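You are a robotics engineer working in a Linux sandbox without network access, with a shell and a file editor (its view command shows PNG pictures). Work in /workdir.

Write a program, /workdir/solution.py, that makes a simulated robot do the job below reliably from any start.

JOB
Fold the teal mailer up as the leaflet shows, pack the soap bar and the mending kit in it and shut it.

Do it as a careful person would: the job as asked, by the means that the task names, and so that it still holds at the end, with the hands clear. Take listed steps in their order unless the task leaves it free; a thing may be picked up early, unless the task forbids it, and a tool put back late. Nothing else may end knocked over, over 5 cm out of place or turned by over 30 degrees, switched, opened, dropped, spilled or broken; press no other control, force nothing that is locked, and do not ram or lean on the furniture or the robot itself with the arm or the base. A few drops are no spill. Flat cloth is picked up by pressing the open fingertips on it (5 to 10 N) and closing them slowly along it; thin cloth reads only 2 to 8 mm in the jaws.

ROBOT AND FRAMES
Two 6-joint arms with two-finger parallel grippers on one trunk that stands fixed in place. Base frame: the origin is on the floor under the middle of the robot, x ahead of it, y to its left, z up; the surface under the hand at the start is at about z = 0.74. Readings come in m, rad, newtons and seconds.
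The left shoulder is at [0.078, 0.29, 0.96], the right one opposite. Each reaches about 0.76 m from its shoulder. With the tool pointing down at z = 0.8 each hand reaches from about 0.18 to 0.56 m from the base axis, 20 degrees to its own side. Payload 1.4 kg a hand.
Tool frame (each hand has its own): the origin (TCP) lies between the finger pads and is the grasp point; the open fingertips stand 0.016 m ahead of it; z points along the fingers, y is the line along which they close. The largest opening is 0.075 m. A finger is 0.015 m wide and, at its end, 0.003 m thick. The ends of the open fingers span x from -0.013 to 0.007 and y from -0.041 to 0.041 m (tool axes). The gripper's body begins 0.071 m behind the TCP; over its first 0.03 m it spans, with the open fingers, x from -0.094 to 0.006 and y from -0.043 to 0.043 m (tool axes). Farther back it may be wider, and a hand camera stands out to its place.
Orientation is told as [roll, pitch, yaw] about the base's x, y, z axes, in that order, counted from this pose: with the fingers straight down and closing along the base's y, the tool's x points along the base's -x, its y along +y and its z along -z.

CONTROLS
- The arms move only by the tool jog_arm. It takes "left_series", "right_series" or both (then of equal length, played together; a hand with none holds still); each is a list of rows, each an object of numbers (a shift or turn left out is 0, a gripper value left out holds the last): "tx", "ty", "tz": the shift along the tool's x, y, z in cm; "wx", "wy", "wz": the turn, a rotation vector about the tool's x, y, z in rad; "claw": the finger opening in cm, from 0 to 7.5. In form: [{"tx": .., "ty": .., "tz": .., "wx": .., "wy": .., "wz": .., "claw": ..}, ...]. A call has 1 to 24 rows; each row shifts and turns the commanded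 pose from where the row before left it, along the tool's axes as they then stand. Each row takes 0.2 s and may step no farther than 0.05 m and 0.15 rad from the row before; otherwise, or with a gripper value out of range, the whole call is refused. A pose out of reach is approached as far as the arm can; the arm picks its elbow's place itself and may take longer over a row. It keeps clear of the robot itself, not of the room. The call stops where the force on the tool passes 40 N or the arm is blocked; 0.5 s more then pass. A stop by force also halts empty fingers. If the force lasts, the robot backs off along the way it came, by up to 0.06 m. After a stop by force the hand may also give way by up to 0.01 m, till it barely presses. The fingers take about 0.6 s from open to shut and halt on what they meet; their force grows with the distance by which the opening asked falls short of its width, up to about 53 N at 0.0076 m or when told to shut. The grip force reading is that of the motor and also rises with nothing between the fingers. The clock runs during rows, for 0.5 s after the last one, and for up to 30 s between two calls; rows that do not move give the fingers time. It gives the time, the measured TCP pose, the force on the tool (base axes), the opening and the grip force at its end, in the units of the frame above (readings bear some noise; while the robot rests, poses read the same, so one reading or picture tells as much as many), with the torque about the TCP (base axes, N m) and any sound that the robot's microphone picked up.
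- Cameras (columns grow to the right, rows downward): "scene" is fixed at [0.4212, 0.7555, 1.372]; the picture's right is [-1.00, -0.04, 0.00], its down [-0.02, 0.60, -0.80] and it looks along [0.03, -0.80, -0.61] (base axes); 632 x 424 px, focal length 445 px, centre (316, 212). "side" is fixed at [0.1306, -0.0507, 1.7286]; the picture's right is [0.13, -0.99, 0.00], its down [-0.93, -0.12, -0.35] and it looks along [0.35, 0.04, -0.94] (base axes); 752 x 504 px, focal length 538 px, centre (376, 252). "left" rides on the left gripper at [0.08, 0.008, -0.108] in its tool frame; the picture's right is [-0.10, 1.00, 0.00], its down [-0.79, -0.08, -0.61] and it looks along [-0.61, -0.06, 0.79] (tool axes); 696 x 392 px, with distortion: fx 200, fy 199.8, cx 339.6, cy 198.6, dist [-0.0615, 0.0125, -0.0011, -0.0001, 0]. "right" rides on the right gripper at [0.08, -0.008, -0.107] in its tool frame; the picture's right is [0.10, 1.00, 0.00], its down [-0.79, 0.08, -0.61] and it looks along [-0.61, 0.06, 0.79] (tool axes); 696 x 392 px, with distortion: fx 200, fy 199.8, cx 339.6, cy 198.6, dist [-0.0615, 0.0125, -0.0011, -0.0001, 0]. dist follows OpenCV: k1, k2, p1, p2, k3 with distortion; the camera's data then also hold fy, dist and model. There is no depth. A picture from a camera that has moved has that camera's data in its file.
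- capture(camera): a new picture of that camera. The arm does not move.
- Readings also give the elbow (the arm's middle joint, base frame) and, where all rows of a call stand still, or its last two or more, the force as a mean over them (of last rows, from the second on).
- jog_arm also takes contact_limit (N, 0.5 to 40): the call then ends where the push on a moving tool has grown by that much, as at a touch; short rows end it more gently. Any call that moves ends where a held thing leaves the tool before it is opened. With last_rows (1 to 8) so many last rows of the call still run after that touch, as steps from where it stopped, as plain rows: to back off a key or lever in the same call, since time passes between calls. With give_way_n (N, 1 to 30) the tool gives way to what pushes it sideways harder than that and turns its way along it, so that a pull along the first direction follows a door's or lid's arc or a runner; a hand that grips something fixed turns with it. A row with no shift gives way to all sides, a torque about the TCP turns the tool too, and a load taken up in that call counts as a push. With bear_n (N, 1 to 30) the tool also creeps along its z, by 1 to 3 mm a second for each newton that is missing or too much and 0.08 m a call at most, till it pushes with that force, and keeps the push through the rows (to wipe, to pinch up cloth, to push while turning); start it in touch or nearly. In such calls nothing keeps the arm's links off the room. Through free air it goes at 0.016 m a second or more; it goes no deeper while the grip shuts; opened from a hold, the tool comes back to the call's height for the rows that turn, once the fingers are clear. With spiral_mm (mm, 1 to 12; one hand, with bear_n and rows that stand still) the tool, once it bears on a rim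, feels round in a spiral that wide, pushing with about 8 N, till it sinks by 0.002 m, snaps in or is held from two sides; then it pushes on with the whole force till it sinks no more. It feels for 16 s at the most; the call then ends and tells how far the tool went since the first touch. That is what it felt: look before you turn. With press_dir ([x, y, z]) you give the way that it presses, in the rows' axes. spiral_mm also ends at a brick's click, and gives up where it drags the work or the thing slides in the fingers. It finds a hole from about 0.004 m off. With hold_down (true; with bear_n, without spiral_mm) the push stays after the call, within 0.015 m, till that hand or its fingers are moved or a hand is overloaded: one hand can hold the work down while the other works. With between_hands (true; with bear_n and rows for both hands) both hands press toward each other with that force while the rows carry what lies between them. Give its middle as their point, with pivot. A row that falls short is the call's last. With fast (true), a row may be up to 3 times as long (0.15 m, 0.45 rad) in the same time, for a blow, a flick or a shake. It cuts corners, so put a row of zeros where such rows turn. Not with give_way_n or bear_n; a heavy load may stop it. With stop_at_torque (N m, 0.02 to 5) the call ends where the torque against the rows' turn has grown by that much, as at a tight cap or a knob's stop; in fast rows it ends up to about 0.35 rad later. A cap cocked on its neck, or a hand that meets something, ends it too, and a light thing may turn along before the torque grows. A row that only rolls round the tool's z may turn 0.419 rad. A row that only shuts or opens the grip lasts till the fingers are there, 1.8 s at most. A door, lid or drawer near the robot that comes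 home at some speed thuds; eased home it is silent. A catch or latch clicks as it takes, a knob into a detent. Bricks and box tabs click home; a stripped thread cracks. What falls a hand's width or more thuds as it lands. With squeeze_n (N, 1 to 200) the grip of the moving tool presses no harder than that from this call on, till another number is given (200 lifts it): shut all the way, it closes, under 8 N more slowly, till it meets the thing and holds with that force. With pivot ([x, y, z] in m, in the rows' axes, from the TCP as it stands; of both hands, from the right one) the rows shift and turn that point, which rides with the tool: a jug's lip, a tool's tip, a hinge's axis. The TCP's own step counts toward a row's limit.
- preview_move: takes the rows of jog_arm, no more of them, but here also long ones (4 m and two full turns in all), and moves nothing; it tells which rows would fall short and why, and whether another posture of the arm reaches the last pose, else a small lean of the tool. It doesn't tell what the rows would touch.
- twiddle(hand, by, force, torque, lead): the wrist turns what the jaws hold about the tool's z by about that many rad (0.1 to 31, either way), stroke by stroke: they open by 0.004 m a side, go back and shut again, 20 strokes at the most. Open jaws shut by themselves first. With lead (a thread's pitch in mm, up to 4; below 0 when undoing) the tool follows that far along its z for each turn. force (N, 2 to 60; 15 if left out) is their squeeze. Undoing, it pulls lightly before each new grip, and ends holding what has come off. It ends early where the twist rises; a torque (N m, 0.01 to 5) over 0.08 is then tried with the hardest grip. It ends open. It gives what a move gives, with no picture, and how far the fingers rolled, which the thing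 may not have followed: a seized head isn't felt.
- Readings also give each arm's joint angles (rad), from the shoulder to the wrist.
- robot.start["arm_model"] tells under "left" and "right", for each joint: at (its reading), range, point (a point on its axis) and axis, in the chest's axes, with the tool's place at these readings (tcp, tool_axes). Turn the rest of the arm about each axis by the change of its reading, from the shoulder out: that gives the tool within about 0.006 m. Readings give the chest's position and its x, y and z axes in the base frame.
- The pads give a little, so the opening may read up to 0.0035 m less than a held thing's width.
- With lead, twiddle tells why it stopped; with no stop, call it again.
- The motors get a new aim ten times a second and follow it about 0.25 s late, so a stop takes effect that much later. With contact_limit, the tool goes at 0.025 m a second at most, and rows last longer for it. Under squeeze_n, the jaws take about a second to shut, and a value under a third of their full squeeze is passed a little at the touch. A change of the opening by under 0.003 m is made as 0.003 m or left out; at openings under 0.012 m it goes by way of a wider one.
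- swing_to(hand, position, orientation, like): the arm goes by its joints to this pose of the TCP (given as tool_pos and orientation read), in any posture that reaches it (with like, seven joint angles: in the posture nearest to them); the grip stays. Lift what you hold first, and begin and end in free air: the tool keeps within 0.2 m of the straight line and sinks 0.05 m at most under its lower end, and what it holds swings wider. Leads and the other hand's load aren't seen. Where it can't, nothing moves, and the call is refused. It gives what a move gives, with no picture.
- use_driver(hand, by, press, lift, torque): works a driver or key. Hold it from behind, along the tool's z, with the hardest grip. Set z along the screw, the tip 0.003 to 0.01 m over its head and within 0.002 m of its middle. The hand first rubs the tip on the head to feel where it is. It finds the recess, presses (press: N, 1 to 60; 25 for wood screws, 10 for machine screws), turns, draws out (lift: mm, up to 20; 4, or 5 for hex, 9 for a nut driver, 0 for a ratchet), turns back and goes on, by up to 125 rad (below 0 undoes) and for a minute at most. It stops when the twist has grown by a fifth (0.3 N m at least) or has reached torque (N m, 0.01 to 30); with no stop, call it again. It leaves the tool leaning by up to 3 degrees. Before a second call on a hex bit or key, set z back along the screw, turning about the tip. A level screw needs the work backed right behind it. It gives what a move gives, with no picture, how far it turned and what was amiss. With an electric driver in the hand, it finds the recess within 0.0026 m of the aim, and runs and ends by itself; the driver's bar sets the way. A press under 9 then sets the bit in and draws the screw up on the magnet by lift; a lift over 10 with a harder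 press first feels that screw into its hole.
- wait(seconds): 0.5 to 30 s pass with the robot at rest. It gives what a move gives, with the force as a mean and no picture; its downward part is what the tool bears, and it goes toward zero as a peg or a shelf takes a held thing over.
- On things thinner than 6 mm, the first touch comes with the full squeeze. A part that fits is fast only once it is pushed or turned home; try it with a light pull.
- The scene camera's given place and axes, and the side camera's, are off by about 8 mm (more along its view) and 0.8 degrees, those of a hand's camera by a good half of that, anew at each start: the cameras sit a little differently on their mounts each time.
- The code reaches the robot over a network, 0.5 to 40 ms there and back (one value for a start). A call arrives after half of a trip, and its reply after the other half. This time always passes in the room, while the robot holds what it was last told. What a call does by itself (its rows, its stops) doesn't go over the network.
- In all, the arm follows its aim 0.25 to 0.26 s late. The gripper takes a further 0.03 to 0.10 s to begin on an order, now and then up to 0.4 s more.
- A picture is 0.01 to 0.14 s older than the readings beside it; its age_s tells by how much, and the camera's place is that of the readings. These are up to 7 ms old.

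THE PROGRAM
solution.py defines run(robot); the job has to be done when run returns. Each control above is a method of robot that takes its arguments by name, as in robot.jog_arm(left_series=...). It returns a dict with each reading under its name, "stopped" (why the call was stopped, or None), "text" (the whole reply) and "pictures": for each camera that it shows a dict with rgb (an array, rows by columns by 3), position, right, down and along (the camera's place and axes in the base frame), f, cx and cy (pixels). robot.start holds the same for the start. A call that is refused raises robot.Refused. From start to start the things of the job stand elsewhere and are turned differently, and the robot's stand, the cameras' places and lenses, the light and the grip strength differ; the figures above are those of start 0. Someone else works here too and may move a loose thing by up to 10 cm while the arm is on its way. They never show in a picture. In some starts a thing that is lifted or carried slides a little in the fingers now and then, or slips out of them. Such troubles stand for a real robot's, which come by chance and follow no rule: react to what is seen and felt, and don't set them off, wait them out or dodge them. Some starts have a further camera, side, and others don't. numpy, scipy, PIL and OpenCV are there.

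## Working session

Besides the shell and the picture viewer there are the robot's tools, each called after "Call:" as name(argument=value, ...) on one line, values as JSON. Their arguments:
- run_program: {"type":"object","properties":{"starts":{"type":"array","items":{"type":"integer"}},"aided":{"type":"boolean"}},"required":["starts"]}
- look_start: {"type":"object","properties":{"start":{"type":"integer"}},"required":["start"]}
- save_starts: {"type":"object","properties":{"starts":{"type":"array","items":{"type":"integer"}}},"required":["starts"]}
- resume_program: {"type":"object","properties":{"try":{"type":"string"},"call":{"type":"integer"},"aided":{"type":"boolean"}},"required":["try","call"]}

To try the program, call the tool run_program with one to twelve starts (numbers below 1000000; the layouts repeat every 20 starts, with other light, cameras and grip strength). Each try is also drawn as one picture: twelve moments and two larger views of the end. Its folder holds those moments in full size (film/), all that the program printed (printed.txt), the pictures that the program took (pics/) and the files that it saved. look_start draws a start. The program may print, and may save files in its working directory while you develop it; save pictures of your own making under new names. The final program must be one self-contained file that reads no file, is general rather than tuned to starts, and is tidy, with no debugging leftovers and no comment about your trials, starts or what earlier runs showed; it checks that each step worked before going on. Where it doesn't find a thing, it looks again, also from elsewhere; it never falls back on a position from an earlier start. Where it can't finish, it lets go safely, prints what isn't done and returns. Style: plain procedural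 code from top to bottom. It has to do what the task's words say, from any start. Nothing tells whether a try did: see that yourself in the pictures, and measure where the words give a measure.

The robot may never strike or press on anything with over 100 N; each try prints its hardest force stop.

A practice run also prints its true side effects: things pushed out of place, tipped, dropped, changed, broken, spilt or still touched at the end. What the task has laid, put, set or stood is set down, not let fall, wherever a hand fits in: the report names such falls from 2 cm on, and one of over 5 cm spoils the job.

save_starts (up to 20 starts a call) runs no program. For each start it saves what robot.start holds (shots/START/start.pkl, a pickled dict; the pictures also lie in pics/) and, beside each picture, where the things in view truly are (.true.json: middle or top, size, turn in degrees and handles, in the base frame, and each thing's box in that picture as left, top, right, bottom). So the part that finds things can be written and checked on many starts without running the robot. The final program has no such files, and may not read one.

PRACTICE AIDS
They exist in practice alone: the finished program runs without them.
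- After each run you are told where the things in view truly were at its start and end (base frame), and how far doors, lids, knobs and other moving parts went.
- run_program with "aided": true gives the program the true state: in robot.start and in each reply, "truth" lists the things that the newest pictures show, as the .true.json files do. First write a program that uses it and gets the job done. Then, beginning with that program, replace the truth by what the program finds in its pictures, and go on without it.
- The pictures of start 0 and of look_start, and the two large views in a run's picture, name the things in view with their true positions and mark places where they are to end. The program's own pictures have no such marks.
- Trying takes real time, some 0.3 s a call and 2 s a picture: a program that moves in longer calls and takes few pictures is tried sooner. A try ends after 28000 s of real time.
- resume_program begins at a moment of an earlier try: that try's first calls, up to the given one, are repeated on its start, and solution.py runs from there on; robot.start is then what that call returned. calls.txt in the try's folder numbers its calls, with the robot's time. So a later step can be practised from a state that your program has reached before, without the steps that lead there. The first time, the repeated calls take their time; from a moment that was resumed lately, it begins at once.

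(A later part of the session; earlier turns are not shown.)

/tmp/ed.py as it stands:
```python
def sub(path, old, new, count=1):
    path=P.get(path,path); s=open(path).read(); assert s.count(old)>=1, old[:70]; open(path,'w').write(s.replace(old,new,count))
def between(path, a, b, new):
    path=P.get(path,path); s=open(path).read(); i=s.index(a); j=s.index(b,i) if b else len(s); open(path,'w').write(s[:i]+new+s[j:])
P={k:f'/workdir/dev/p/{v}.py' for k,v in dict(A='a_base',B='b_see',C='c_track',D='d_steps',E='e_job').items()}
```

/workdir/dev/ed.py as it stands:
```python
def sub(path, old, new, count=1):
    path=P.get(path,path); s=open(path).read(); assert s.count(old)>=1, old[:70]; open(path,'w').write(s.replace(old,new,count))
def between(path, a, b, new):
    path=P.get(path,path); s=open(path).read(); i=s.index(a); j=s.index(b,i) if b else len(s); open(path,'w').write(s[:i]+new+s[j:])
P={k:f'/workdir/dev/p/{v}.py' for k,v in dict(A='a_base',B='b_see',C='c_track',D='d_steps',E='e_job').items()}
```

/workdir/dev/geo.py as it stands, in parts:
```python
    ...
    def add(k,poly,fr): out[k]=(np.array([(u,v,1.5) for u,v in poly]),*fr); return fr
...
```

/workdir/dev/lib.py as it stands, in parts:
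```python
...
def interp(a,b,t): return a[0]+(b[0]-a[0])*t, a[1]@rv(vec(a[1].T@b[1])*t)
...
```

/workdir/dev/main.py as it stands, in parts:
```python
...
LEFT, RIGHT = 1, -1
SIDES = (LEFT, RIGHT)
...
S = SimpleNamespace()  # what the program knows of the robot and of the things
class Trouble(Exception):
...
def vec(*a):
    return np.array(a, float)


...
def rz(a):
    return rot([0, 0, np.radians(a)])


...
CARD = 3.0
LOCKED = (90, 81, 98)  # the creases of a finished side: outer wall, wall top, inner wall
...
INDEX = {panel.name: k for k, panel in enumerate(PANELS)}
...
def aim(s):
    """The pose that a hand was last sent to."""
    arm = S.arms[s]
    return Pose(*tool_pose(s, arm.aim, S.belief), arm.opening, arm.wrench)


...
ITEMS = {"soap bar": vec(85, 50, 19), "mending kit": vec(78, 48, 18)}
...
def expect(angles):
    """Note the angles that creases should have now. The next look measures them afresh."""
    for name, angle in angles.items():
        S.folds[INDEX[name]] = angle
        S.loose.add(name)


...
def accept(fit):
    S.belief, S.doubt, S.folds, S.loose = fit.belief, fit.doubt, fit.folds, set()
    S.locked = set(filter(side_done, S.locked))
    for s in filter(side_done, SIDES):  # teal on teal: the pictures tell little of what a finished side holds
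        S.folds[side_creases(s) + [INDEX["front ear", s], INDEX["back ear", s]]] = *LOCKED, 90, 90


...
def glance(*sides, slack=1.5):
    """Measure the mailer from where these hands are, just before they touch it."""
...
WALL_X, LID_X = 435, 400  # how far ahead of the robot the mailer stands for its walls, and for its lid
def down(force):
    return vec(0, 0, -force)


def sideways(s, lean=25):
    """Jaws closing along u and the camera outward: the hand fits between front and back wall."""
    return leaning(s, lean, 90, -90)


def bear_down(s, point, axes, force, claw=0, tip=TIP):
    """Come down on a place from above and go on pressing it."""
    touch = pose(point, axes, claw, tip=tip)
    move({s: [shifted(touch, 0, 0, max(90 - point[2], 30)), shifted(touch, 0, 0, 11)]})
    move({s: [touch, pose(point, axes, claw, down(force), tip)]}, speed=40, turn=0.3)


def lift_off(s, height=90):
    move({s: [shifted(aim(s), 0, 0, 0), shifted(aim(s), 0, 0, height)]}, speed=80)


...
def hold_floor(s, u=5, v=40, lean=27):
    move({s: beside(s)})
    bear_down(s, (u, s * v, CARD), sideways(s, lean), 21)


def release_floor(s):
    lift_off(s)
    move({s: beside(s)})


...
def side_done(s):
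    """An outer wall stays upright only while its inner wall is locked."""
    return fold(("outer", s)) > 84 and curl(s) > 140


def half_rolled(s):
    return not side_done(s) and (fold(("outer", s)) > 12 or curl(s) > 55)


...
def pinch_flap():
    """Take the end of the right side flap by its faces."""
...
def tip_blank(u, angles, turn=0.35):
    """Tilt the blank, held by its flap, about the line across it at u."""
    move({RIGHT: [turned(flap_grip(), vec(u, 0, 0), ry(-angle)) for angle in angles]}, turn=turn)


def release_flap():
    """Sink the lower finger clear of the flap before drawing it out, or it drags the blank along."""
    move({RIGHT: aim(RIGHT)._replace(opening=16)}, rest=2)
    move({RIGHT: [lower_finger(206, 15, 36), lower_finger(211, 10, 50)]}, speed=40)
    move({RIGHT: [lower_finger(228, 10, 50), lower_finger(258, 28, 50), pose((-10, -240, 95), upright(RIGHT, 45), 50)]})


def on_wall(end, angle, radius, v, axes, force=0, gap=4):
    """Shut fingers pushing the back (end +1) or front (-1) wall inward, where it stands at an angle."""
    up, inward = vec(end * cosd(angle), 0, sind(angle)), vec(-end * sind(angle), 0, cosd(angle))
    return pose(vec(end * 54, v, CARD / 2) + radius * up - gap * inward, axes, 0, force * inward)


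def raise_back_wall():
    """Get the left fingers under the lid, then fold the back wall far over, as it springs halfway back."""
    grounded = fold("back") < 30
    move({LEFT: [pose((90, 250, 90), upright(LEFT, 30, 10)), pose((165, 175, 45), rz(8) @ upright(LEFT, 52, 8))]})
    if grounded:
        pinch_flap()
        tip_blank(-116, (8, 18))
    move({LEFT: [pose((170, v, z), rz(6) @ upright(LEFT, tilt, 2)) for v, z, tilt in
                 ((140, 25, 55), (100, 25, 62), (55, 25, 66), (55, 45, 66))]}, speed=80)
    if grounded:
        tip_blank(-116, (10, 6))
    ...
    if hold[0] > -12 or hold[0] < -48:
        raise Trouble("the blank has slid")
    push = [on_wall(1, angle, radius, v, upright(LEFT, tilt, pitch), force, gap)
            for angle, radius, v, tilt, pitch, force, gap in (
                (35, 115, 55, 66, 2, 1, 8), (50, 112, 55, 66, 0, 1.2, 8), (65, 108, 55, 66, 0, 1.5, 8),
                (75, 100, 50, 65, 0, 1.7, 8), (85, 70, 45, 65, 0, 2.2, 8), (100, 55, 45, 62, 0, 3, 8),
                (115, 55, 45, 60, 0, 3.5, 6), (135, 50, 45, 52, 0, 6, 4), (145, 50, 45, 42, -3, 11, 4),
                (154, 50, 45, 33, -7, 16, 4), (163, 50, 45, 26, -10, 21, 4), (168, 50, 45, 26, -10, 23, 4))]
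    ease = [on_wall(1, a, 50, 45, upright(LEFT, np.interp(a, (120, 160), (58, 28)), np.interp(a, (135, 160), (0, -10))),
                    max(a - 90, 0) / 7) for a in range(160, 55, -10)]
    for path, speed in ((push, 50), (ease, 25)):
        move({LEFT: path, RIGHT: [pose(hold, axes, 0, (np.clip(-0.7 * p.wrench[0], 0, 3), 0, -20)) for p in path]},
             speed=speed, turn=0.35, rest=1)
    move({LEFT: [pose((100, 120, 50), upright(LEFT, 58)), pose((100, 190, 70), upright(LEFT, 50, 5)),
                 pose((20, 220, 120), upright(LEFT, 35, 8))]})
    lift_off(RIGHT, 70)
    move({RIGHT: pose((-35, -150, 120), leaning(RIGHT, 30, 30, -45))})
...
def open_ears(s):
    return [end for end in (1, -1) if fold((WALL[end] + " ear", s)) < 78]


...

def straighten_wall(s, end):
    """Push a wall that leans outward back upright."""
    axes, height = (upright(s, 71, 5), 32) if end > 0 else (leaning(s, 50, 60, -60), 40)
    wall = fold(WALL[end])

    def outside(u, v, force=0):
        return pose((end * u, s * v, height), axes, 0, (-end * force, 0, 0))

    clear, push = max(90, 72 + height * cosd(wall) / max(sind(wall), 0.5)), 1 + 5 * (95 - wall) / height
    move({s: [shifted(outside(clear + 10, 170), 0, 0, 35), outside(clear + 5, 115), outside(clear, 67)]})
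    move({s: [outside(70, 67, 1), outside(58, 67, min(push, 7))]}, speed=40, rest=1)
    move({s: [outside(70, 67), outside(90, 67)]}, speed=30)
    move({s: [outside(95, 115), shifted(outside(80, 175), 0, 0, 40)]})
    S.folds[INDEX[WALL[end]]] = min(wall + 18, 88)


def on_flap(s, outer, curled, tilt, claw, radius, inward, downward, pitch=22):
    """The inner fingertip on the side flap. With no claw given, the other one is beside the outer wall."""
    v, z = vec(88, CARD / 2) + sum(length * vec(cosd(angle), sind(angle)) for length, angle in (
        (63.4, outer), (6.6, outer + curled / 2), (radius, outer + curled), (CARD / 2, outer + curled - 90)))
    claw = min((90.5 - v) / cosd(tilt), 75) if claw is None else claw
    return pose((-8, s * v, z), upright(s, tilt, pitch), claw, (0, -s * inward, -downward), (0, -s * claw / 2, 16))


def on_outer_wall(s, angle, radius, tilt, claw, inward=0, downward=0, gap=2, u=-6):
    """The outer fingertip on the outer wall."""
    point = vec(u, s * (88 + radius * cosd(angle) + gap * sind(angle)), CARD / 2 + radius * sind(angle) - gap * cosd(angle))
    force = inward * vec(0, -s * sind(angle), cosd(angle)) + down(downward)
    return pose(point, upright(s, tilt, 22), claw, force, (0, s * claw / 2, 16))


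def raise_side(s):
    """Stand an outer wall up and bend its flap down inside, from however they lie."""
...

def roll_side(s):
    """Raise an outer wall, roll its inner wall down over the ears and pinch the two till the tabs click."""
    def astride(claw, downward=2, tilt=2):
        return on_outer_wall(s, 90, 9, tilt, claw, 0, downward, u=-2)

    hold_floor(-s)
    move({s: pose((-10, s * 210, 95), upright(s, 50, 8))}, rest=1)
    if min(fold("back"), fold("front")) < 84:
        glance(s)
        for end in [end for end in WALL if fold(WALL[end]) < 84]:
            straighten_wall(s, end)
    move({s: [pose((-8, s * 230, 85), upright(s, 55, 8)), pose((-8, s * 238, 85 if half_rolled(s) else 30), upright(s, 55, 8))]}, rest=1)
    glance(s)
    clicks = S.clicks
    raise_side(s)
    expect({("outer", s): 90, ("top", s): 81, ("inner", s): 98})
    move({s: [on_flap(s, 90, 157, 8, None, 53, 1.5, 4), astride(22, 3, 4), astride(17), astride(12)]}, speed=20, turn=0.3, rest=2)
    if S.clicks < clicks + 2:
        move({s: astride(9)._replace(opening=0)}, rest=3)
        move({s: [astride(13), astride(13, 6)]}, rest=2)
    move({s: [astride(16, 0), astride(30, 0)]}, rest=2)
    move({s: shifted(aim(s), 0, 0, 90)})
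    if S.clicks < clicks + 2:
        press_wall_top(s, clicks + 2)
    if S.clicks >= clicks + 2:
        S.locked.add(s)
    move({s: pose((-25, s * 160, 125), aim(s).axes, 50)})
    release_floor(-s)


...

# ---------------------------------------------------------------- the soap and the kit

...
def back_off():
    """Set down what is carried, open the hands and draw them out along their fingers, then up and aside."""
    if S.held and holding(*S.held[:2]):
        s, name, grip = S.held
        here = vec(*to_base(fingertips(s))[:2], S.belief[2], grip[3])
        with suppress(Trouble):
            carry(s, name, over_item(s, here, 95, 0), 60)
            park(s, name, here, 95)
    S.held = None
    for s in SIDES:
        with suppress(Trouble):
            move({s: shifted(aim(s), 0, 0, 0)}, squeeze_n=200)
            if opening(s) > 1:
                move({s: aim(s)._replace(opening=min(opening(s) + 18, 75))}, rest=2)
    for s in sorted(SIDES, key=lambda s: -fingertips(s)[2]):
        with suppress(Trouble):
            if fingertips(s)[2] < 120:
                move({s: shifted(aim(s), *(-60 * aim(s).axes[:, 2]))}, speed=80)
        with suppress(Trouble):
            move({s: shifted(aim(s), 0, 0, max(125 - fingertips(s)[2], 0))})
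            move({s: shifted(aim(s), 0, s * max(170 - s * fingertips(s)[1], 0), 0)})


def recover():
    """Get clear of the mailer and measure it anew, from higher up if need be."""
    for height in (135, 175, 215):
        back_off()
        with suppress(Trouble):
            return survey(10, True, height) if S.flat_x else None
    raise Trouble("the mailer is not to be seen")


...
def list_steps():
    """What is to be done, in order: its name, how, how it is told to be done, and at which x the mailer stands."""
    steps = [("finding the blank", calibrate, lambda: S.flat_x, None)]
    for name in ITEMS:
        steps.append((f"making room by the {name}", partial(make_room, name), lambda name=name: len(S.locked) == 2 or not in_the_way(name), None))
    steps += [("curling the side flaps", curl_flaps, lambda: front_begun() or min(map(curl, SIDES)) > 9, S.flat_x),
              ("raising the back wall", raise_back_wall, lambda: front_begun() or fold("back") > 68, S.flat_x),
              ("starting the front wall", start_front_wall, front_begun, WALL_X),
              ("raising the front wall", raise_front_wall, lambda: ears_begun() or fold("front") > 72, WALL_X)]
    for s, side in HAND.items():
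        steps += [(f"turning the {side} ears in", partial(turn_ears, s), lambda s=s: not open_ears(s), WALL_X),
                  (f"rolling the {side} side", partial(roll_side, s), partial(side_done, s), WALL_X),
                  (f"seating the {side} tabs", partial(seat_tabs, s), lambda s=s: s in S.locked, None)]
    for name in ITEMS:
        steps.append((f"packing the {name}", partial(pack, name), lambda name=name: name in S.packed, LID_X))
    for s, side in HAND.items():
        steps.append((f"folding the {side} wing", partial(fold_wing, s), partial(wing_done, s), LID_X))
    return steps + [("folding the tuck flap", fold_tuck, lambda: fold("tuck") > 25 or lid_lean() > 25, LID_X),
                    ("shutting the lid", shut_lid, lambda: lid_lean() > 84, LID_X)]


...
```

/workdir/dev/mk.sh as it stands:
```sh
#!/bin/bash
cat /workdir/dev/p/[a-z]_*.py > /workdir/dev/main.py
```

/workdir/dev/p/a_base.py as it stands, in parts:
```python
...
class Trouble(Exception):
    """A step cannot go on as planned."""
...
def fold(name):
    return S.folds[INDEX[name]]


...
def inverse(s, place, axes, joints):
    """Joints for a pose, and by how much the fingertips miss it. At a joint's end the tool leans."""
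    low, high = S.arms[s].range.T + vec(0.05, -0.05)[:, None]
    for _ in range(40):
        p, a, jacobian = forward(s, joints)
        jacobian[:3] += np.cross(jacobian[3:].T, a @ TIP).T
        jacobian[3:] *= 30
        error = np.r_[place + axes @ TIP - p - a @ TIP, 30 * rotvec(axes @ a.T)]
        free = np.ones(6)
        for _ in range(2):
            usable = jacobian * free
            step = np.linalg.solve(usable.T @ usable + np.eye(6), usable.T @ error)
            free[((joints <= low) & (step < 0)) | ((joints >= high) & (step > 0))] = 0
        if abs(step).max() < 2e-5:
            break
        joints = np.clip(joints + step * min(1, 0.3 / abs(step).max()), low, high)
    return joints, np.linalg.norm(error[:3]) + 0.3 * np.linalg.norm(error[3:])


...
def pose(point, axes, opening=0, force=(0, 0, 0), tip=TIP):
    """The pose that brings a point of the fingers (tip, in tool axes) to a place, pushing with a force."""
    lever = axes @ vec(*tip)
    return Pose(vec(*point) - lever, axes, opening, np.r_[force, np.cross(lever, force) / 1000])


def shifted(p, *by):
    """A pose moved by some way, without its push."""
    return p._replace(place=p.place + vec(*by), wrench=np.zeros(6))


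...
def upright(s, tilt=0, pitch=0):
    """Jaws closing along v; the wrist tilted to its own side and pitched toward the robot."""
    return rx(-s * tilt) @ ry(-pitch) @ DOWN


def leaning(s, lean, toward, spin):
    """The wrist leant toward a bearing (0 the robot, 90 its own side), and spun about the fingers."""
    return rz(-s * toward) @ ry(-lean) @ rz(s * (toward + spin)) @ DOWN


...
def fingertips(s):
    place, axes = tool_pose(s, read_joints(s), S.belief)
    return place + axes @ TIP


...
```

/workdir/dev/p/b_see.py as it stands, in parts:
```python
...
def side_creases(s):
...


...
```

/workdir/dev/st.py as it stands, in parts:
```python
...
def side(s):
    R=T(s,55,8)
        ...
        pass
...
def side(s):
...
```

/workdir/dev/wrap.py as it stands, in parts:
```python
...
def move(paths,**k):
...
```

```bash
cd /workdir/dev; cat p/b_see.py p/c_track.py
```

```text
# ---------------------------------------------------------------- seeing the mailer

def make_view(picture, s=None):
    """A picture without distortion and with its colours sorted; s names a hand's camera."""
    rgb, f, centre = picture["rgb"], picture["f"], vec(picture["cx"], picture["cy"])
    if "dist" in picture:
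        lens = vec((f, 0, centre[0]), (0, picture["fy"], centre[1]), (0, 0, 1))
        rgb = cv2.remap(rgb, *cv2.initUndistortRectifyMap(lens, vec(*picture["dist"]), None, lens * [1, f / picture["fy"], 1],
                                                          rgb.shape[1::-1], cv2.CV_32FC1), cv2.INTER_CUBIC)
    red, green, blue = cv2.split(cv2.GaussianBlur(rgb.astype(np.float32), (0, 0), 0.6))
    tint, warmth = (green - red) / (green + red + 20), (red - blue) / (red + blue + 10)
    teal, wood = tint > 0.1, (warmth > 0.1) & (red > 80)
    wood_colour = np.median(rgb[wood], 0) if wood.any() else vec(200, 165, 120)
    bare = (red > 0.42 * wood_colour[0]) & (warmth > 0.55 * (wood_colour[0] - wood_colour[2]) / (wood_colour[0] + wood_colour[2]))
    unknown = cv2.morphologyEx((~teal & ~bare).astype(np.uint8), cv2.MORPH_OPEN, np.ones((7, 7)))
    hidden = cv2.dilate(unknown, np.ones((5, 5))) > 0
    axes = rot(rotvec_of(np.stack([picture["right"], picture["down"], picture["along"]], 1)))
    return SimpleNamespace(
        side=s, rgb=rgb, f=f, centre=centre, wood=wood_colour, excess=green - red, tint=tint, hidden=hidden,
        evidence=(1.0 * teal - (bare & ~teal)).astype(np.float32), given=(vec(*picture["position"]) * 1000, axes),
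        joints=read_joints(s) if s else None)


def take(camera):
    """A new view from the hand on a side, or from a fixed camera given by its name."""
    name = HAND.get(camera, camera)
    return make_view(call("capture", camera=name)["pictures"][name], camera if camera in SIDES else None)


def camera_pose(view, belief):
    if not view.side:
        return from_base(view.given[0], belief), rz(-belief[2]) @ view.given[1]
    place, axes = tool_pose(view.side, view.joints, belief)
    errors, (offset, turn) = belief[ARM_PART[view.side]], S.arms[view.side].mount
    return place + axes @ (offset + errors[12:15]), axes @ rot(np.radians(errors[9:12])) @ turn


def project(view, camera, points):
    local = (points - camera[0]) @ camera[1]
    return view.f * local[..., :2] / np.maximum(local[..., 2:], 5) + view.centre


def sample(image, pixels, outside=0):
    return map_coordinates(image, [pixels[..., 1], pixels[..., 0]], order=int(image.dtype != bool), cval=outside)


def cast(frames, origin, rays):
    """For each ray: how far off it meets the mailer, on which panel, and whether it is teal there."""
    depth, owner, teal = np.full(len(rays), 1e4), np.full(len(rays), -1), np.zeros(len(rays), bool)
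    for k, (planes, axes, shift) in enumerate(zip(PLANES, *frames)):
        normals = planes[:, :3] @ axes.T
        rate = normals @ rays.T + 1e-9
        reach = (planes[:, 3] - normals @ (origin - shift))[:, None] / rate
        entries = np.where(rate < 0, reach, -1e4)
        entry = entries.max(0)
        hit = (entry > 0) & (entry < depth) & (entry < np.where(rate > 0, reach, 1e4).min(0))
        depth[hit], owner[hit], teal[hit] = entry[hit], k, planes[entries[:, hit].argmax(0), 4]
    return depth, owner, teal


def expected_edges(view, camera, frames):
    """Rim points where teal should end in a view: places, panels, pixels and outward normals."""
    panel = RIMS[:, 6].astype(int)
    points = np.einsum("nij,nj->ni", frames[0][panel], RIMS[:, :3]) + frames[1][panel]
    pixels = project(view, camera, points)
    keep = ~sample(view.hidden, pixels, True) & ((points - camera[0]) @ camera[1][:, 2] > 20)
    points, panel, pixels = points[keep], panel[keep], pixels[keep]
    along = np.einsum("nij,nj->ni", frames[0][panel], RIMS[keep, 3:6])
    normals = unit(project(view, camera, points + along) - pixels) @ vec((0, 1), (-1, 0))
    beside = (np.vstack([pixels - 0.5 * normals, pixels + 0.5 * normals]) - view.centre) / view.f
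    rays = unit(np.c_[beside, np.ones(len(beside))]) @ camera[1].T
    depth, owner, teal = (a.reshape(2, -1) for a in cast(frames, camera[0], rays))
    own = owner == panel
    clear = own | (depth > np.linalg.norm(points - camera[0], axis=1) - 4)
    keep = own.any(0) & clear.all(0) & (teal[0] != teal[1])
    return points[keep], panel[keep], pixels[keep], (normals * np.where(teal[0], 1, -1)[:, None])[keep]


def match_edges(view, pixels, normals, radius):
    """How far along its normal each expected edge is found, and how plain it is there (0 to 1)."""
    steps = np.arange(-radius - 2, radius + 2.1, 0.5)
    lines = pixels[:, None] + steps[:, None] * normals[:, None]
    excess, tint = sample(view.excess, lines), sample(view.tint, lines)
    drop = excess[:, :-4] - excess[:, 4:]
    left, here, right = drop[:, 1:-3], drop[:, 2:-2], drop[:, 3:-1]
    plain = np.clip(here / (0.5 * abs(excess[:, :-8]) + 10), 0, 1)
    plain *= (here >= left) & (here >= right) & (np.maximum(tint[:, :-8], tint[:, 2:-6]) > 0.1)
    plain *= ~sample(view.hidden, lines[:, 4:-4], True)
    best = np.arange(len(pixels)), (plain * np.exp(-0.5 * (steps[4:-4] / radius) ** 2)).argmax(1)
    between = (left - right)[best] / np.minimum((left - 2 * here + right)[best], -1e-3)
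    return steps[4:-4][best[1]] + np.clip(between, -1, 1) / 4, plain[best]


def camera_gradient(view, belief):
    """How a camera's place and axes (in degrees) change with each entry of the belief."""
    place, axes = camera_pose(view, belief)
    gradient = np.zeros((6, len(belief)))
    for i in np.r_[0:3, ARM_PART[view.side]]:
        p, a = camera_pose(view, belief + 0.1 * np.eye(len(belief))[i])
        gradient[:, i] = np.r_[p - place, np.degrees(rotvec(a @ axes.T))] / 0.1
    return gradient


def fitted_cameras(fit):
    poses = [camera_pose(view, fit.belief) for view in fit.views]
    return [(place + w[:3], rot(np.radians(w[3:])) @ axes) for (place, axes), w in zip(poses, fit.wobbles)]


def refine(fit, radii, ignored=()):
    """Draw the belief and the folds to the edges in the views, searching ever more narrowly."""
    n, m = len(fit.belief), len(PANELS)
    weights = np.zeros((n + m + fit.wobbles.size,) * 2)
    weights[:n, :n] = np.linalg.inv(fit.prior_doubt)
    weights[n:, n:] = np.diag(np.r_[fit.fold_doubt, ([0.5] * 3 + [0.15] * 3) * len(fit.views)] ** -2.0)
    used = ~MOVED_BY[:, list(ignored)].any(1)
    for radius in radii:
        frames = panel_frames(fit.folds)
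        hinges = np.einsum("nij,nj->ni", frames[0], [p.hinge for p in PANELS]) + frames[1]
        hinge_axes = np.einsum("nij,nj->ni", frames[0], [p.axis for p in PANELS])
        rows, misses, strengths, panels = [], [], [], []
        for k, (view, camera) in enumerate(zip(fit.views, fitted_cameras(fit))):
            points, panel, pixels, normals = (a[used[e[1]]] for e in [expected_edges(view, camera, frames)] for a in e)
            miss, plain = match_edges(view, pixels, normals, radius)
            local = (points - camera[0]) @ camera[1]
            slope = np.c_[normals, -(normals * local[:, :2]).sum(1) / local[:, 2]] * view.f / local[:, 2:] @ camera[1].T
            by_camera = -np.c_[slope, np.radians(np.cross(points - camera[0], slope))]
            by_fold = np.radians((np.cross(hinge_axes, points[:, None] - hinges) * slope[:, None]).sum(2))
            row = np.zeros((len(points), len(weights)))
            row[:, :n], row[:, n + 1:n + m] = by_camera @ fit.gradients[k], (by_fold * MOVED_BY[panel])[:, 1:]
            row[:, n + m + 6 * k:][:, :6] = by_camera
            rows.append(row), misses.append(miss), strengths.append(plain), panels.append(panel)
        rows, misses, strengths, panels = map(np.concatenate, (rows, misses, strengths, panels))
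        pull = weights @ np.r_[fit.prior - fit.belief, fit.prior_folds - fit.folds, -fit.wobbles.ravel()]
        step = np.zeros(len(weights))
        for scale in np.array([0.8, 0.5, 0.35, 0.3]) * max(radius, 2.5):
            trust = (strengths > 0.3) * strengths / (1 + ((misses - rows @ step) / scale) ** 2) ** 2 / max(2, radius / 2) ** 2
            information = weights + rows.T * trust @ rows
            step = np.linalg.solve(information, pull + rows.T @ (trust * misses))
        fit.belief, fit.folds = fit.belief + step[:n], fit.folds + step[n:n + m]
        fit.wobbles = fit.wobbles + step[n + m:].reshape(-1, 6)
    agrees = (strengths > 0.3) & (abs(misses - rows @ step) < 1.5)
    fit.doubt = np.linalg.inv(information)[:n, :n]
    fit.expected, fit.found = np.bincount(panels, minlength=m), np.bincount(panels[agrees], minlength=m)


def outline_score(view, camera, folds):
    """Teal pixels less bare ones within the outline that the mailer would have."""
    mask = np.zeros(view.evidence.shape, np.uint8)
    for corners in panel_corners(folds):
        cv2.fillConvexPoly(mask, (project(view, camera, corners) * 8).astype(np.int32), 1, shift=3)
    return cv2.mean(view.evidence, mask)[0] * cv2.countNonZero(mask)


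def edge_score(view, camera, folds):
    miss, plain = match_edges(view, *expected_edges(view, camera, panel_frames(folds))[2:], 2.5)
    return (np.minimum(2 * plain, 1) / (1 + (miss / 2.5) ** 4) - 0.45).sum()


def side_creases(s):
    return [INDEX[name, s] for name in ("outer", "top", "inner")]


def choices(k):
    """The creases that are tried together with crease k, and the angles at which they may rest."""
    for creases in map(side_creases, SIDES):
        if k in creases:
            rolled = itertools.product(range(0, 61, 6), range(10, 131, 10))
            return creases, [(outer, curl / 2 + 5, curl / 2 - 5) for outer, curl in rolled] + [(0, 0, 0), LOCKED]
    return [k], np.arange(*PANELS[k].range, 4.0)[:, None]


def scan(fit, k):
    """Try a crease at all its angles and keep the one that explains the views best."""
    views, (creases, angles) = list(zip(fit.views, fitted_cameras(fit))), choices(k)
    trials = np.tile(fit.folds, (len(angles) + 1, 1))
    trials[1:, creases] = angles
    scores = vec(*(sum(outline_score(*view, folds) for view in views) for folds in trials)) / 25
    likely = np.union1d(np.argsort(-scores)[:40], [0])
    likely = likely[scores[likely] > scores.max() - 15]
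    scores = scores[likely] + [sum(edge_score(*view, trials[i]) for view in views) for i in likely]
    scores -= 4 * np.minimum(abs(trials[likely] - fit.prior_folds)[:, creases].sum(1) / 30, 1)
    fit.folds = trials[likely[scores.argmax()]]


def rescan(fit, loose):
    for _ in range(2 if loose else 0):
        for k in sorted({choices(k)[0][0] for k in loose}):
            scan(fit, k)
        fit.prior_folds[loose] = fit.folds[loose]
        refine(fit, (5, 3))
    refine(fit, (4, 2.5, 2))


def fit_views(views, start, slack, loose):
    """Fit the model to hand views. slack is how far the mailer may have slid; loose names the
    creases that may have changed much."""
    fit = SimpleNamespace(
        views=views, wobbles=np.zeros((len(views), 6)), gradients=[camera_gradient(view, start) for view in views],
        prior=start, belief=start.copy(), prior_folds=S.folds.copy(), folds=S.folds.copy(),
        fold_doubt=vec(*(2 if p.name[0] == "top" else 6 for p in PANELS)),
        prior_doubt=S.doubt + np.diag(np.r_[slack, slack, slack / 2, ARM_DRIFT, ARM_DRIFT] ** 2))
    spread = max(np.sqrt(np.diag(g @ fit.prior_doubt @ g.T))[:3].max() for g in fit.gradients)
    loose = [INDEX[name] for name in loose]
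    refine(fit, [r for r in (32, 24, 16, 11, 7) if r < 2.5 * spread] + [7, 4], loose)
    rescan(fit, loose)
    return fit


def search_mailer(views, centre, reach):
    """The x, y and yaw near a guess at which the mailer best covers the teal in the views."""
    points = panel_points(S.folds)
    cameras = [camera_pose(view, np.r_[0, 0, 0, S.belief[3:]]) for view in views]

    def best_places(centre, span, counts):
        images = [cv2.GaussianBlur(view.evidence, (0, 0), 1 + span[0] / counts[0] / 3) for view in views]
        xs, ys, yaws = (c + np.linspace(-r, r, n) for c, r, n in zip(centre, span, counts))
        shifts = vec(*itertools.product(xs, ys, [0]))
        scores = vec(*(sum(sample(image, project(view, camera, (points @ rz(yaw).T)[None] + shifts[:, None])).mean(1)
                           for view, camera, image in zip(views, cameras, images)) for yaw in yaws))
        return [np.r_[shifts[scores[i].argmax(), :2], yaws[i]] for i in np.argsort(-scores.max(1))]

    def covered(place):
        return sum(outline_score(view, camera_pose(view, np.r_[place, S.belief[3:]]), S.folds) / max((view.evidence > 0).sum(), 2000)
                   for view in views)

    rough = best_places(centre, reach, [2 * int(r / step) + 1 for r, step in zip(reach, (16, 16, 7))])[:10]
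    return max((best_places(place, (15, 15, 4), (7, 7, 5))[0] for place in rough), key=covered)


def find_fingertip(view, guess):
    """The pixel at the end of a dark open finger, or None if it does not stand out."""
    x, y = int(guess[0]) - 20, int(guess[1]) - 14
    patch = cv2.resize(view.rgb[y:y + 48, x:x + 40].astype(np.float32), None, fx=4, fy=4)
    level = patch.max(2) + 1.5 * np.ptp(patch, axis=2)
    _, labels, boxes, _ = cv2.connectedComponentsWithStats((level < np.percentile(level[120:], 20) + 55).astype(np.uint8))
    finger = np.bincount(labels[-1], minlength=2)[1:].argmax() + 1
    top = boxes[finger, cv2.CC_STAT_TOP]
    across = np.flatnonzero(labels[min(top + 8, 150)] == finger)
    if 2 <= top <= 120 and 10 < len(across) < 35:
        return vec(x + (across.mean() + 0.5) / 4 - 0.5, y + top / 4 - 0.5)
    return None


def mount_camera(s, views):
    """Correct the place of a hand's camera by where it shows the open fingertips."""
    offset, turn = S.arms[s].mount
    tips = vec(*((5.3, k * (opening(s) / 2 + 2.4), 16) for k in SIDES))
    found = [[p for p in (find_fingertip(view, guess) for view in views) if p is not None]
             for guess in project(views[0], (offset, turn), tips)]
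    if not all(found):
        raise Trouble(f"the {HAND[s]} camera does not show its fingertips")
    pixels = vec(*(np.median(f, 0) for f in found))
    S.arms[s].mount = least_squares(lambda p: (project(views[0], (p, turn), tips) - pixels).ravel(), offset).x, turn


# ---------------------------------------------------------------- seeing the soap and the kit

ITEMS = {"soap bar": vec(85, 50, 19), "mending kit": vec(78, 48, 18)}
BEARINGS = vec(*((cosd(a), sind(a)) for a in range(0, 360, 10)))


def item_mask(view, name):
    """The pixels that are yellower (soap) or redder (kit) than the table."""
    red, green, blue = cv2.split(cv2.GaussianBlur(view.rgb.astype(np.float32), (0, 0), 0.7) / view.wood + 0.02)
    if name == "soap bar":
        mask = (blue < 0.8 * green) & (green > 0.8 * red) & (green < 1.2 * red) & (red > 0.25)
    else:
        mask = (green < 0.76 * red) & (red > 0.22)
    return cv2.morphologyEx(mask.astype(np.uint8), cv2.MORPH_CLOSE, np.ones((3, 3)))


def spot_item(view, name, floor=0):
    """How badly an item lying flat fits a view at best, and its x, y and yaw there (base frame)."""
    size = ITEMS[name]
    camera = camera_pose(view, np.r_[0, 0, 0, S.belief[3:]])
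    corners = vec(*itertools.product((-0.5, 0.5), (-0.5, 0.5), (0, 1))) * size
    best = (np.inf, None)
    for contour in cv2.findContours(item_mask(view, name), cv2.RETR_EXTERNAL, cv2.CHAIN_APPROX_NONE)[0]:
        hull = cv2.convexHull(contour)[:, 0]
        ray = camera[1] @ np.r_[(contour[:, 0].mean(0) - view.centre) / view.f, 1]
        if cv2.contourArea(hull) < 120 or ray[2] > -0.2:
            continue
        start = camera[0] + ray * (floor + size[2] / 2 - camera[0][2]) / ray[2]
        extent = (hull @ BEARINGS.T).max(0)

        def misfit(p):
            points = corners @ rz(p[2]).T + vec(p[0], p[1], floor)
            return (project(view, camera, points) @ BEARINGS.T).max(0) - extent

        for yaw in (0, 60, 120):
            result = least_squares(misfit, [*start[:2], yaw], max_nfev=15)
            error = np.sqrt(np.mean(result.fun ** 2) / cv2.contourArea(hull))
            if error < best[0] and 150 < result.x[0] < 650 and abs(result.x[1]) < 620:
                best = (error, result.x)
    return best


def shows_in_box(view, name):
    """Whether an item's colour is seen through the open top of the box."""
    rim = project(view, camera_pose(view, S.belief), np.c_[rectangle(-50, 50, -78, 78), [64] * 4])
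    inside = cv2.fillConvexPoly(np.zeros(view.hidden.shape, np.uint8), rim.astype(np.int32), 1)
    return (item_mask(view, name) & inside).sum() > 120


# ---------------------------------------------------------------- keeping track

def begin(robot):
    S.robot, S.reply, S.clicks = robot, robot.start, 0
    S.arms = {s: read_arm(robot.start, s) for s in SIDES}
    S.belief, S.doubt = np.zeros(37), np.diag(np.r_[0, 0, 0, ARM_DOUBT, ARM_DOUBT] ** 2)
    S.folds, S.loose = np.zeros(len(PANELS)), set()
    S.fixed_cameras = [name for name in robot.start["pictures"] if name not in HAND.values()]
    S.flat_x, S.items, S.packed, S.held, S.locked, S.views = None, {}, {}, None, set(), []
    for s, arm in S.arms.items():
        arm.aim = arm.sent = read_joints(s)
        arm.opening, arm.wrench, arm.lag, arm.adrift = 75, np.zeros(6), np.zeros(6), True
        place, axes = read_tool(s, robot.start)
        camera = make_view(robot.start["pictures"][HAND[s]], s).given
        arm.mount = (camera[0] - place) @ axes, axes.T @ camera[1]


def expect(angles):
    """Note the angles that creases should have now. The next look measures them afresh."""
    for name, angle in angles.items():
        S.folds[INDEX[name]] = angle
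        S.loose.add(name)


def agreement(fit):
    return fit.found.sum() / max(fit.expected.sum(), 60)


def accept(fit):
    S.belief, S.doubt, S.folds, S.loose = fit.belief, fit.doubt, fit.folds, set()
    S.locked = set(filter(side_done, S.locked))
    for s in filter(side_done, SIDES):  # teal on teal: the pictures tell little of what a finished side holds
        S.folds[side_creases(s) + [INDEX["front ear", s], INDEX["back ear", s]]] = *LOCKED, 90, 90


def review(fit):
    """Measure every crease afresh that is still free to move."""
    held = [k for s in S.locked for k in side_creases(s) + [INDEX["front ear", s], INDEX["back ear", s]]]
    rescan(fit, [k for k in range(1, len(PANELS)) if k not in held])


def locate(views, centre, reach, *fits):
    """Search for the mailer, and let the hands' views confirm it."""
    fixed, fits = [take(name) for name in S.fixed_cameras], list(fits)
    for chosen in (fixed, fixed + views, views):
        fits.append(fit_views(views, np.r_[search_mailer(chosen, centre, reach), S.belief[3:]], 14, S.loose))
        if agreement(fits[-1]) > 0.7:
            return fits[-1]
    fits = sorted(fits, key=agreement)[-2:]
    if S.folds.any():
        for fit in fits:
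            review(fit)
    best = max(fits, key=agreement)
    if agreement(best) < 0.45:
        raise Trouble("the mailer is not to be seen")
    return best


def survey(slack=4, thorough=False, height=135):
    """Draw both hands back to where they see the whole mailer, and measure it."""
    move({s: ready(s, height) for s in SIDES}, rest=1)
    for s in SIDES:
        if S.arms[s].adrift:
            realign(s)
    S.views = [take(s) for s in SIDES]
    fit = fit_views(S.views, S.belief, slack, S.loose)
    if agreement(fit) < 0.65:
        fit = locate(S.views, S.belief[:3], (130, 130, 35), fit)
    if thorough and S.folds.any():
        review(fit)
    accept(fit)
    for name in ITEMS.keys() - S.packed.keys():
        error, place = min((spot_item(view, name) for view in S.views), key=lambda found: found[0])
        if error < 0.07:
            S.items[name] = place


def glance(*sides, slack=1.5):
    """Measure the mailer from where these hands are, just before they touch it."""
    fit = fit_views([take(s) for s in sides], S.belief, slack, S.loose)
    if agreement(fit) > 0.45:
        accept(fit)
    elif fit.expected.sum() > 120:
        raise Trouble("the mailer is not as it was")


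def square_to_robot(x, y, z, axes, claw=75):
    """A pose given by the base frame's x, y and axes and the height over the table."""
    return pose(from_base(vec(x, y, TABLE_Z + z)), rz(-S.belief[2]) @ axes, claw)


def ready(s, height=135):
    x, y = np.clip(S.belief[:2], (340, -100), (440, 100))
    return square_to_robot(x - 35, y + s * 170, height, upright(s, 20, 10))


def find_mailer():
    """Find the flat blank; where the hands' cameras do not show it, look from elsewhere."""
    for y in (None, 0, 80, -80):
        if y is not None:
            move({s: square_to_robot(330, y + s * 170, 200, upright(s, 15, 20)) for s in SIDES}, rest=1)
        with suppress(Trouble):
            return accept(locate([take(s) for s in SIDES], (390, 0, 0), (210, 290, 180)))
    raise Trouble("the mailer is not to be seen")


def calibrate():
    """Learn how arms and cameras differ from their readings, by viewing the blank from many sides."""
    find_mailer()
    x, y = np.clip(S.belief[:2], (350, -60), (410, 60))
    pairs = []
    for ahead, aside, tilt, spin in ((-40, 190, -10, 20), (40, 150, 20, -70), (-10, 125, 30, 0), (20, 170, 0, 50)):
        move({s: square_to_robot(x + ahead, y + s * aside, 95, upright(s, tilt) @ rz(-s * spin)) for s in SIDES}, rest=2)
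        pairs.append([take(s) for s in SIDES])
    for s, views in zip(SIDES, zip(*pairs)):
        mount_camera(s, views)
    S.doubt = np.diag(np.r_[10, 10, 3, ARM_DOUBT, ARM_DOUBT] ** 2)
    for views in pairs:
        fit = fit_views(views, S.belief, 0.5, ())
        if agreement(fit) < 0.6:
            raise Trouble("the views of the blank do not agree")
        accept(fit)
    S.flat_x = np.clip(S.belief[0] - 20, 372, 392)
```

```bash
cd /workdir; ls runs | tail -30; ls start0/pics; cat dev/dry.py; cat solution.py
```

```text
071_start0
072_start0
073_start0
074_start0
075_start0
076_start0
077_start0
078_start0
079_start0
080_start0
081_start0
082_start0
083_start0
083_start1
083_start2
083_start3
084_start1
084_start10
084_start12
084_start15
084_start17
084_start2
084_start3
084_start5
085_start5
086_start5
087_start5
088_start5
089_start5
090_start5
000_left.json
000_left.png
000_right.json
000_right.png
000_scene.json
000_scene.png
000_side.json
000_side.png
"""kinematic dry run: perfect arm, looks accept what is expected"""
import sys, main as M, util, numpy as np, inspect
from main import *
import geo
np.set_printoptions(suppress=True,precision=0,linewidth=200)
class Fake:
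    class Refused(Exception): pass
    def __init__(s,st): s.start=st; s.r={k:v for k,v in st.items()}; s.t=0; s.n=0
    def jog_arm(f,**k):
        f.n+=1
        for s in SIDES:
            rows=k.get(HAND[s]+'_series')
            if not rows: continue
            n=len(rows)
            for r in rows:
                if np.linalg.norm([r['tx'],r['ty'],r['tz']])>5 or np.linalg.norm([r['wx'],r['wy'],r['wz']])>0.15: print('  ROW',where(),r)
            q=S.arms[s].aim; p,a,_=forward(s,q)
            f.r[HAND[s]+'_tool_pos']=p/1000; f.r[HAND[s]+'_orientation']=Rotation.from_matrix(a@DOWN).as_euler('xyz'); f.r[HAND[s]+'_joint angles']=np.insert(q,2,0)
            f.r[HAND[s]+'_opening']=max(rows[-1]['claw']/100,0.002)
        f.t+=n*0.2+0.5; f.r['text']=''; return dict(f.r)
    def swing_to(f,**k): return dict(f.r)
def where():
    st=[x for x in inspect.stack() if x.filename.endswith('main.py') and x.function not in('move','play','call','<lambda>','<listcomp>')]
    return '<'.join(f'{x.function}:{x.lineno}' for x in st[:2])
def dry(n,full=True,x0=None):
    st=util.start(n); T=util.truth(n); f=Fake(st); begin(f); t=T['teal mailer']; S.belief[:3]=t['centre'][0]*1000,t['centre'][1]*1000,t['yaw']+90
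    items={k:vec(T[k]['centre'][0]*1000,T[k]['centre'][1]*1000,T[k]['yaw']) for k in ITEMS}; pics=[0]
    def take(c): pics[0]+=1; return SimpleNamespace(side=c)
    M.take=take; M.mount_camera=lambda *a:None; place=S.belief[:3].copy(); M.find_mailer=lambda:S.belief.__setitem__(slice(0,3),place); 
    M.fit_views=lambda v,b,sl,lo:SimpleNamespace(belief=b.copy(),doubt=S.doubt,folds=S.folds.copy(),found=vec(100),expected=vec(100))
    M.spot_item=lambda v,k,floor=0:(0.01 if not floor else 1,items[k].copy())
    def put(s,name,goal): items[name]=np.r_[to_base(goal.place+goal.axes@TIP)[:2],0]; print('   put',name,items[name]); put0(s,name,goal)
    M.put_down=put
    def jf(s,place,axes,near):
        q,miss=jf0(s,place,axes,near)
        if inspect.stack(0)[1].function=='move': worst[0]=max(worst[0],miss); trace.append((s,place,axes,S.arms[s].opening))
        return q,miss
    def mv(paths,**k):
        worst[0]=0; trace.clear(); before={s:aim(s) for s in SIDES}
        mv0(paths,**k); o=''
        if worst[0]>1.5: o+=f' miss {worst[0]:.1f}'
        cur={s:(before[s].place,before[s].axes,before[s].opening) for s in SIDES}; ap=(999,''); sh=999
        per={s:[t[1:] for t in trace if t[0]==s] for s in SIDES}; N=max(map(len,per.values()))
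        for i in list(range(N-1,-1,-3)):
            for s in SIDES:
                if per[s]: cur[s]=per[s][i]
            if np.linalg.norm(cur[1][0]-cur[-1][0])<330: ap=min(ap,geo.apart(cur[1][:2],cur[1][2],cur[-1][:2],cur[-1][2]))
            for s in SIDES:
                if per[s]: sh=min(sh,geo.shelf((to_base(cur[s][0])-[0,0,740],rz(S.belief[2])@cur[s][1]),cur[s][2],s,0))
        if ap[0]<30: o+=f' apart {ap}'
        if sh<12: o+=f' shelf {sh}'
        if o: print('  ',where(),o)
    worst=[0]; trace=[]; M.joints_for=jf; M.move=mv
    print('start',n,S.belief[:3])
    def attempt(what,action,slack=4):
        try: action(); survey()
        except Trouble as e:
            import traceback; print('  TROUBLE',e,[f'{x.name}:{x.lineno}' for x in traceback.extract_tb(e.__traceback__)][-4:]); raise SystemExit
        if full: print(what,f'{f.t:.0f}s',f.n,'calls',pics[0],'pics')
    M.attempt=attempt; M.holding=lambda *a:True; M.shows_in_box=lambda v,k:abs(items[k][1])<80
    try: run(f)
    except SystemExit: pass
put0,jf0,mv0=M.put_down,M.joints_for,M.move
if __name__=='__main__':
    for a in sys.argv[1:]: dry(int(a.rstrip('f')),a.endswith('f'))
import sys; sys.path.insert(0,'/workdir/dev')
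from wrap import *
import main as M
def run(robot):
    def fn():
        s=1
        def astride(claw, downward=2, tilt=2):
            return on_outer_wall(s, 90, 12, tilt, claw, 0, downward, u=-2)
        def inner(claw,out,dn,z=16):
            return pose((-6,s*80,z),upright(s,0,22),claw,(0,s*out,-dn),(0,-s*max(claw,9)/2,16))
        def g(): log('   grip',S.reply['left_grip_force'],true_folds().get(('top',s)),true_folds().get(('inner',s)),true_folds().get(('outer',s)))
        M.raise_side(s)
        M.move({s: [on_flap(s, 90, 157, 8, None, 50, 1.5, 3), astride(26, 1, 4),astride(20,1),astride(15,0)]}, speed=20, turn=0.3, rest=1); g()
        M.move({s: inner(0,0,0)}, rest=3); g()
        M.move({s: inner(0,9,5)}, rest=1); g()
        M.move({s: [inner(15,9,5),inner(18,8,7)]}, rest=2); g()
        M.move({s: inner(18,3,3)}, rest=1); g()
        M.move({s: [inner(18,0,0),astride(30,0)]}, rest=2); g()
        M.move({s: shifted(aim(s), 0, 0, 90)}); g()
        top = pose((0, s * 84, 67), sideways(s, 25), 50, tip=(-3, 0, 16))
        M.move({s: [shifted(top, -10, s * 25, 45), shifted(top, 0, 0, 12)]})
        for force in (3,6,9,12,15,18):
            if S.clicks < 2:
                M.move({s: [top._replace(wrench=np.r_[down(force), 0, 0, 0])]}, speed=40, rest=1); g()
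        lift_off(s, 45); g()
    exp(robot,'084_start5/look_175_78.pkl',fn)
```

```bash
cd /workdir/dev; cp -r p p_before_091; grep -h "heard" ../runs/090_start5/log.txt ../runs/084_start*/log.txt | cut -c1-200 | head -20
cat > e1.py <<'EOF'
from ed import *
# elbow limit
sub('A','''    low, high = S.arms[s].range.T + vec(0.05, -0.05)[:, None]
''','''    low, high = S.arms[s].range.T + vec(0.05, -0.05)[:, None]
    low[2] = max(low[2], 0.26)  # an arm stretched straight sticks
''')
# hold force
sub('D','sideways(s, lean), 21)','sideways(s, lean), 19)')
# back wall
between('D','''    grounded = fold("back") < 30''','''    ease = [on_wall(1, a, 50''','''    grounded, swung = fold("back") < 30, max(6, 8 - S.belief[2])  # swung outward, the hand reaches farther
    move({LEFT: [pose((90, 250, 90), upright(LEFT, 30, 10)), pose((165, 175, 45), rz(swung + 2) @ upright(LEFT, 52, 8))]})
    if grounded:
        pinch_flap()
        tip_blank(-116, (8, 18))
    move({LEFT: [pose((170, v, z), rz(swung) @ upright(LEFT, tilt, 2)) for v, z, tilt in
                 ((140, 25, 55), (100, 25, 62), (55, 25, 66), (55, 45, 66))]}, speed=80)
    if grounded:
        tip_blank(-116, (10, 6))
        release_flap()
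    axes = leaning(RIGHT, 40, 0, -90)
    move({RIGHT: pose((-25, -150, 110), leaning(RIGHT, 30, 30, -45))})
    bear_down(RIGHT, (-22, -15, CARD), axes, 20)
    expect({name: fold(name) for name in ("back", "lid", ("wing", LEFT))})
    glance(*SIDES, slack=12)
    held = fingertips(RIGHT)
    hold = vec(-22, -15, CARD) + np.r_[held[:2] - (-22, -15), 0] * (np.linalg.norm(held[:2] - (-22, -15)) > 8)
    if hold[0] > -12 or hold[0] < -48:
        raise Trouble("the blank has slid")
    push = [on_wall(1, angle, radius, v, rz(np.interp(angle, (35, 75), (swung, 0))) @ upright(LEFT, tilt, pitch), force, gap)
            for angle, radius, v, tilt, pitch, force, gap in (
                (35, 115, 55, 66, 2, 1, 8), (50, 112, 55, 66, 0, 1.2, 8), (65, 108, 55, 66, 0, 1.5, 8),
                (75, 100, 50, 65, 0, 1.7, 8), (85, 70, 45, 65, 0, 2.2, 8), (100, 55, 45, 62, 0, 3, 8),
                (115, 55, 45, 60, 0, 3.5, 6), (135, 50, 45, 52, 0, 6, 4), (145, 50, 45, 42, -3, 11, 4),
                (154, 50, 45, 33, -7, 16, 4), (163, 50, 45, 26, -10, 21, 4), (168, 50, 45, 26, -10, 23, 4))]
''')
between('D','def straighten_wall','def on_flap','')
between('D','def roll_side','# ---------------------------------------------------------------- the soap and the kit','''def astride(s, claw, downward=0, tilt=2, height=12):
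    """The fingers on either side of a standing side."""
    return on_outer_wall(s, 90, height, tilt, claw, 0, downward, u=-2)


def latch_side(s):
    """Pinch inner and outer wall together, and let go while leaning outward, so that the tabs find their slots."""
    def on_inner(claw, outward=0, downward=0):
        return pose((-6, s * 80, 16), upright(s, 0, 22), claw, (0, s * outward, -downward), (0, -s * max(claw, 9) / 2, 16))

    move({s: [astride(s, 26, 1, 4), astride(s, 20, 1), astride(s, 15)]}, speed=20, turn=0.3, rest=1)
    move({s: on_inner(0)}, rest=3)
    move({s: on_inner(0, 9, 5)}, rest=1)
    move({s: [on_inner(15, 9, 5), on_inner(18, 8, 7)]}, rest=2)
    move({s: on_inner(18, 3, 3)}, rest=1)
    move({s: [on_inner(18), astride(s, 30)]}, rest=2)
    move({s: shifted(aim(s), 0, 0, 90)})


def press_wall_top(s):
    """Press on a standing side, harder each time, till both its tabs have clicked."""
    top = pose((0, s * 84, 67), sideways(s, 25), 50, tip=(-3, 0, 16))
    move({s: [shifted(top, -10, s * 25, 45), shifted(top, 0, 0, 12)]})
    for force in (7, 12, 17):
        move({s: [top, top._replace(wrench=np.r_[down(force), 0, 0, 0])]}, speed=40, rest=1)
        if S.clicks >= 2:
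            break
    lift_off(s, 45)


def lock_side(s):
    """Raise an outer wall, roll its inner wall down over the ears and seat the tabs."""
    hold_floor(-s)
    lying = not (half_rolled(s) or side_done(s))
    move({s: [pose((-10, s * 210, 95), upright(s, 50, 8)), pose((-8, s * 230, 85), upright(s, 55, 8)),
              pose((-8, s * 238, 30 if lying else 85), upright(s, 55, 8))]}, rest=1)
    glance(s)
    if side_done(s):
        move({s: [shifted(astride(s, 55, height=h), 0, s * 10, 0) for h in (100, 20)]}, speed=80)
    else:
        raise_side(s)
        move({s: on_flap(s, 90, 157, 8, None, 50, 1.5, 3)}, speed=20, turn=0.3)
    expect(dict(zip((("outer", s), ("top", s), ("inner", s)), LOCKED)))
    latch_side(s)
    press_wall_top(s)
    if S.clicks >= 2:
        S.locked, S.clicks = S.locked | {s}, 0
    move({s: pose((-25, s * 160, 125), aim(s).axes, 50)})
    release_floor(-s)


''')
sub('D','''    """An outer wall stays upright only while its inner wall is locked."""''','''    """Whether an outer wall stands, with its inner wall down inside it."""''')
between('C','def accept','def review','''def accept(fit):
    S.belief, S.doubt, S.folds, S.loose = fit.belief, fit.doubt, fit.folds, set()
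    S.locked = set(filter(side_done, S.locked))
    for s in filter(side_done, SIDES):  # teal on teal: the pictures tell little of what a standing side holds
        S.folds[side_creases(s) + [INDEX["front ear", s], INDEX["back ear", s]]] = *LOCKED, 90, 90
        if s not in S.locked:
            S.loose.add(("outer", s))  # it may spring open at any time


''')
between('E','''        steps += [(f"turning the {side} ears in"''','''    for name in ITEMS:
        steps.append((f"packing''','''        steps += [(f"turning the {side} ears in", partial(turn_ears, s), lambda s=s: not open_ears(s), WALL_X),
                  (f"locking the {side} side", partial(lock_side, s), lambda s=s: s in S.locked, WALL_X)]
''')
between('E','''    for s in sorted(SIDES, key''','def recover','''    for s in sorted(SIDES, key=lambda s: -fingertips(s)[2]):
        with suppress(Trouble):
            for _ in range(5):
                if fingertips(s)[2] < 105 and abs(fingertips(s)[1]) < 165:
                    move({s: shifted(aim(s), *(-28 * aim(s).axes[:, 2]))}, speed=80)
        with suppress(Trouble):
            move({s: shifted(aim(s), 0, 0, max(125 - fingertips(s)[2], 0))})
            move({s: shifted(aim(s), 0, s * max(170 - s * fingertips(s)[1], 0), 0)})


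''')
EOF
python e1.py && ./mk.sh && sed -i 's/def take(c): pics/M.press_wall_top=lambda s:(pw0(s),setattr(S,"clicks",2))\n    def take(c): pics/; s/^put0,jf0,mv0=/pw0=M.press_wall_top\nput0,jf0,mv0=/' dry.py && python dry.py 0f 2>&1 | tail -50
```

```text
#189 !  heard: click, click
start 0 [369. -19. -10.]
finding the blank 16s 5 calls 10 pics
   put soap bar [449. 345.   0.]
making room by the soap bar 32s 16 calls 14 pics
sliding the mailer 42s 22 calls 18 pics
curling the side flaps 53s 26 calls 22 pics
   raise_back_wall:1028<run:1538  apart (24, 'cam/body')
   raise_back_wall:1028<run:1538  apart (25, 'cam/body')
raising the back wall 104s 46 calls 27 pics
sliding the mailer 121s 52 calls 31 pics
starting the front wall 157s 67 calls 34 pics
   raise_front_wall:1061<run:1538  apart (16, 'g1/body')
   raise_front_wall:1064<run:1538  apart (14, 'g1/body')
raising the front wall 194s 79 calls 37 pics
turning the left ears in 234s 94 calls 40 pics
   latch_side:1163<lock_side:1191  apart (28, 'body/g-1')
locking the left side 287s 118 calls 43 pics
turning the right ears in 328s 133 calls 46 pics
   latch_side:1163<lock_side:1191  apart (28, 'g-1/body')
locking the right side 380s 157 calls 49 pics
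sliding the mailer 394s 163 calls 53 pics
   put soap bar [404.  32.   0.]
packing the soap bar 416s 177 calls 60 pics
   put mending kit [404. -32.   0.]
packing the mending kit 438s 191 calls 67 pics
   fold_wing:1379<run:1538  apart (29, 'f-1/body')
folding the left wing 473s 204 calls 70 pics
   fold_wing:1379<run:1538  apart (29, 'body/f1')
folding the right wing 509s 217 calls 73 pics
   fold_tuck:1401<run:1538  miss 2.2
   fold_tuck:1405<run:1538  apart (28, 'body/g1')
folding the tuck flap 547s 230 calls 76 pics
   shut_lid:1433<run:1538  miss 1.6
shutting the lid 586s 244 calls 79 pics
shutting the lid 623s 258 calls 82 pics
shutting the lid 659s 272 calls 85 pics
shutting the lid 696s 286 calls 88 pics
shutting the lid 733s 300 calls 91 pics
Stopped: shutting the lid does not succeed. Not done: shutting the lid.
```

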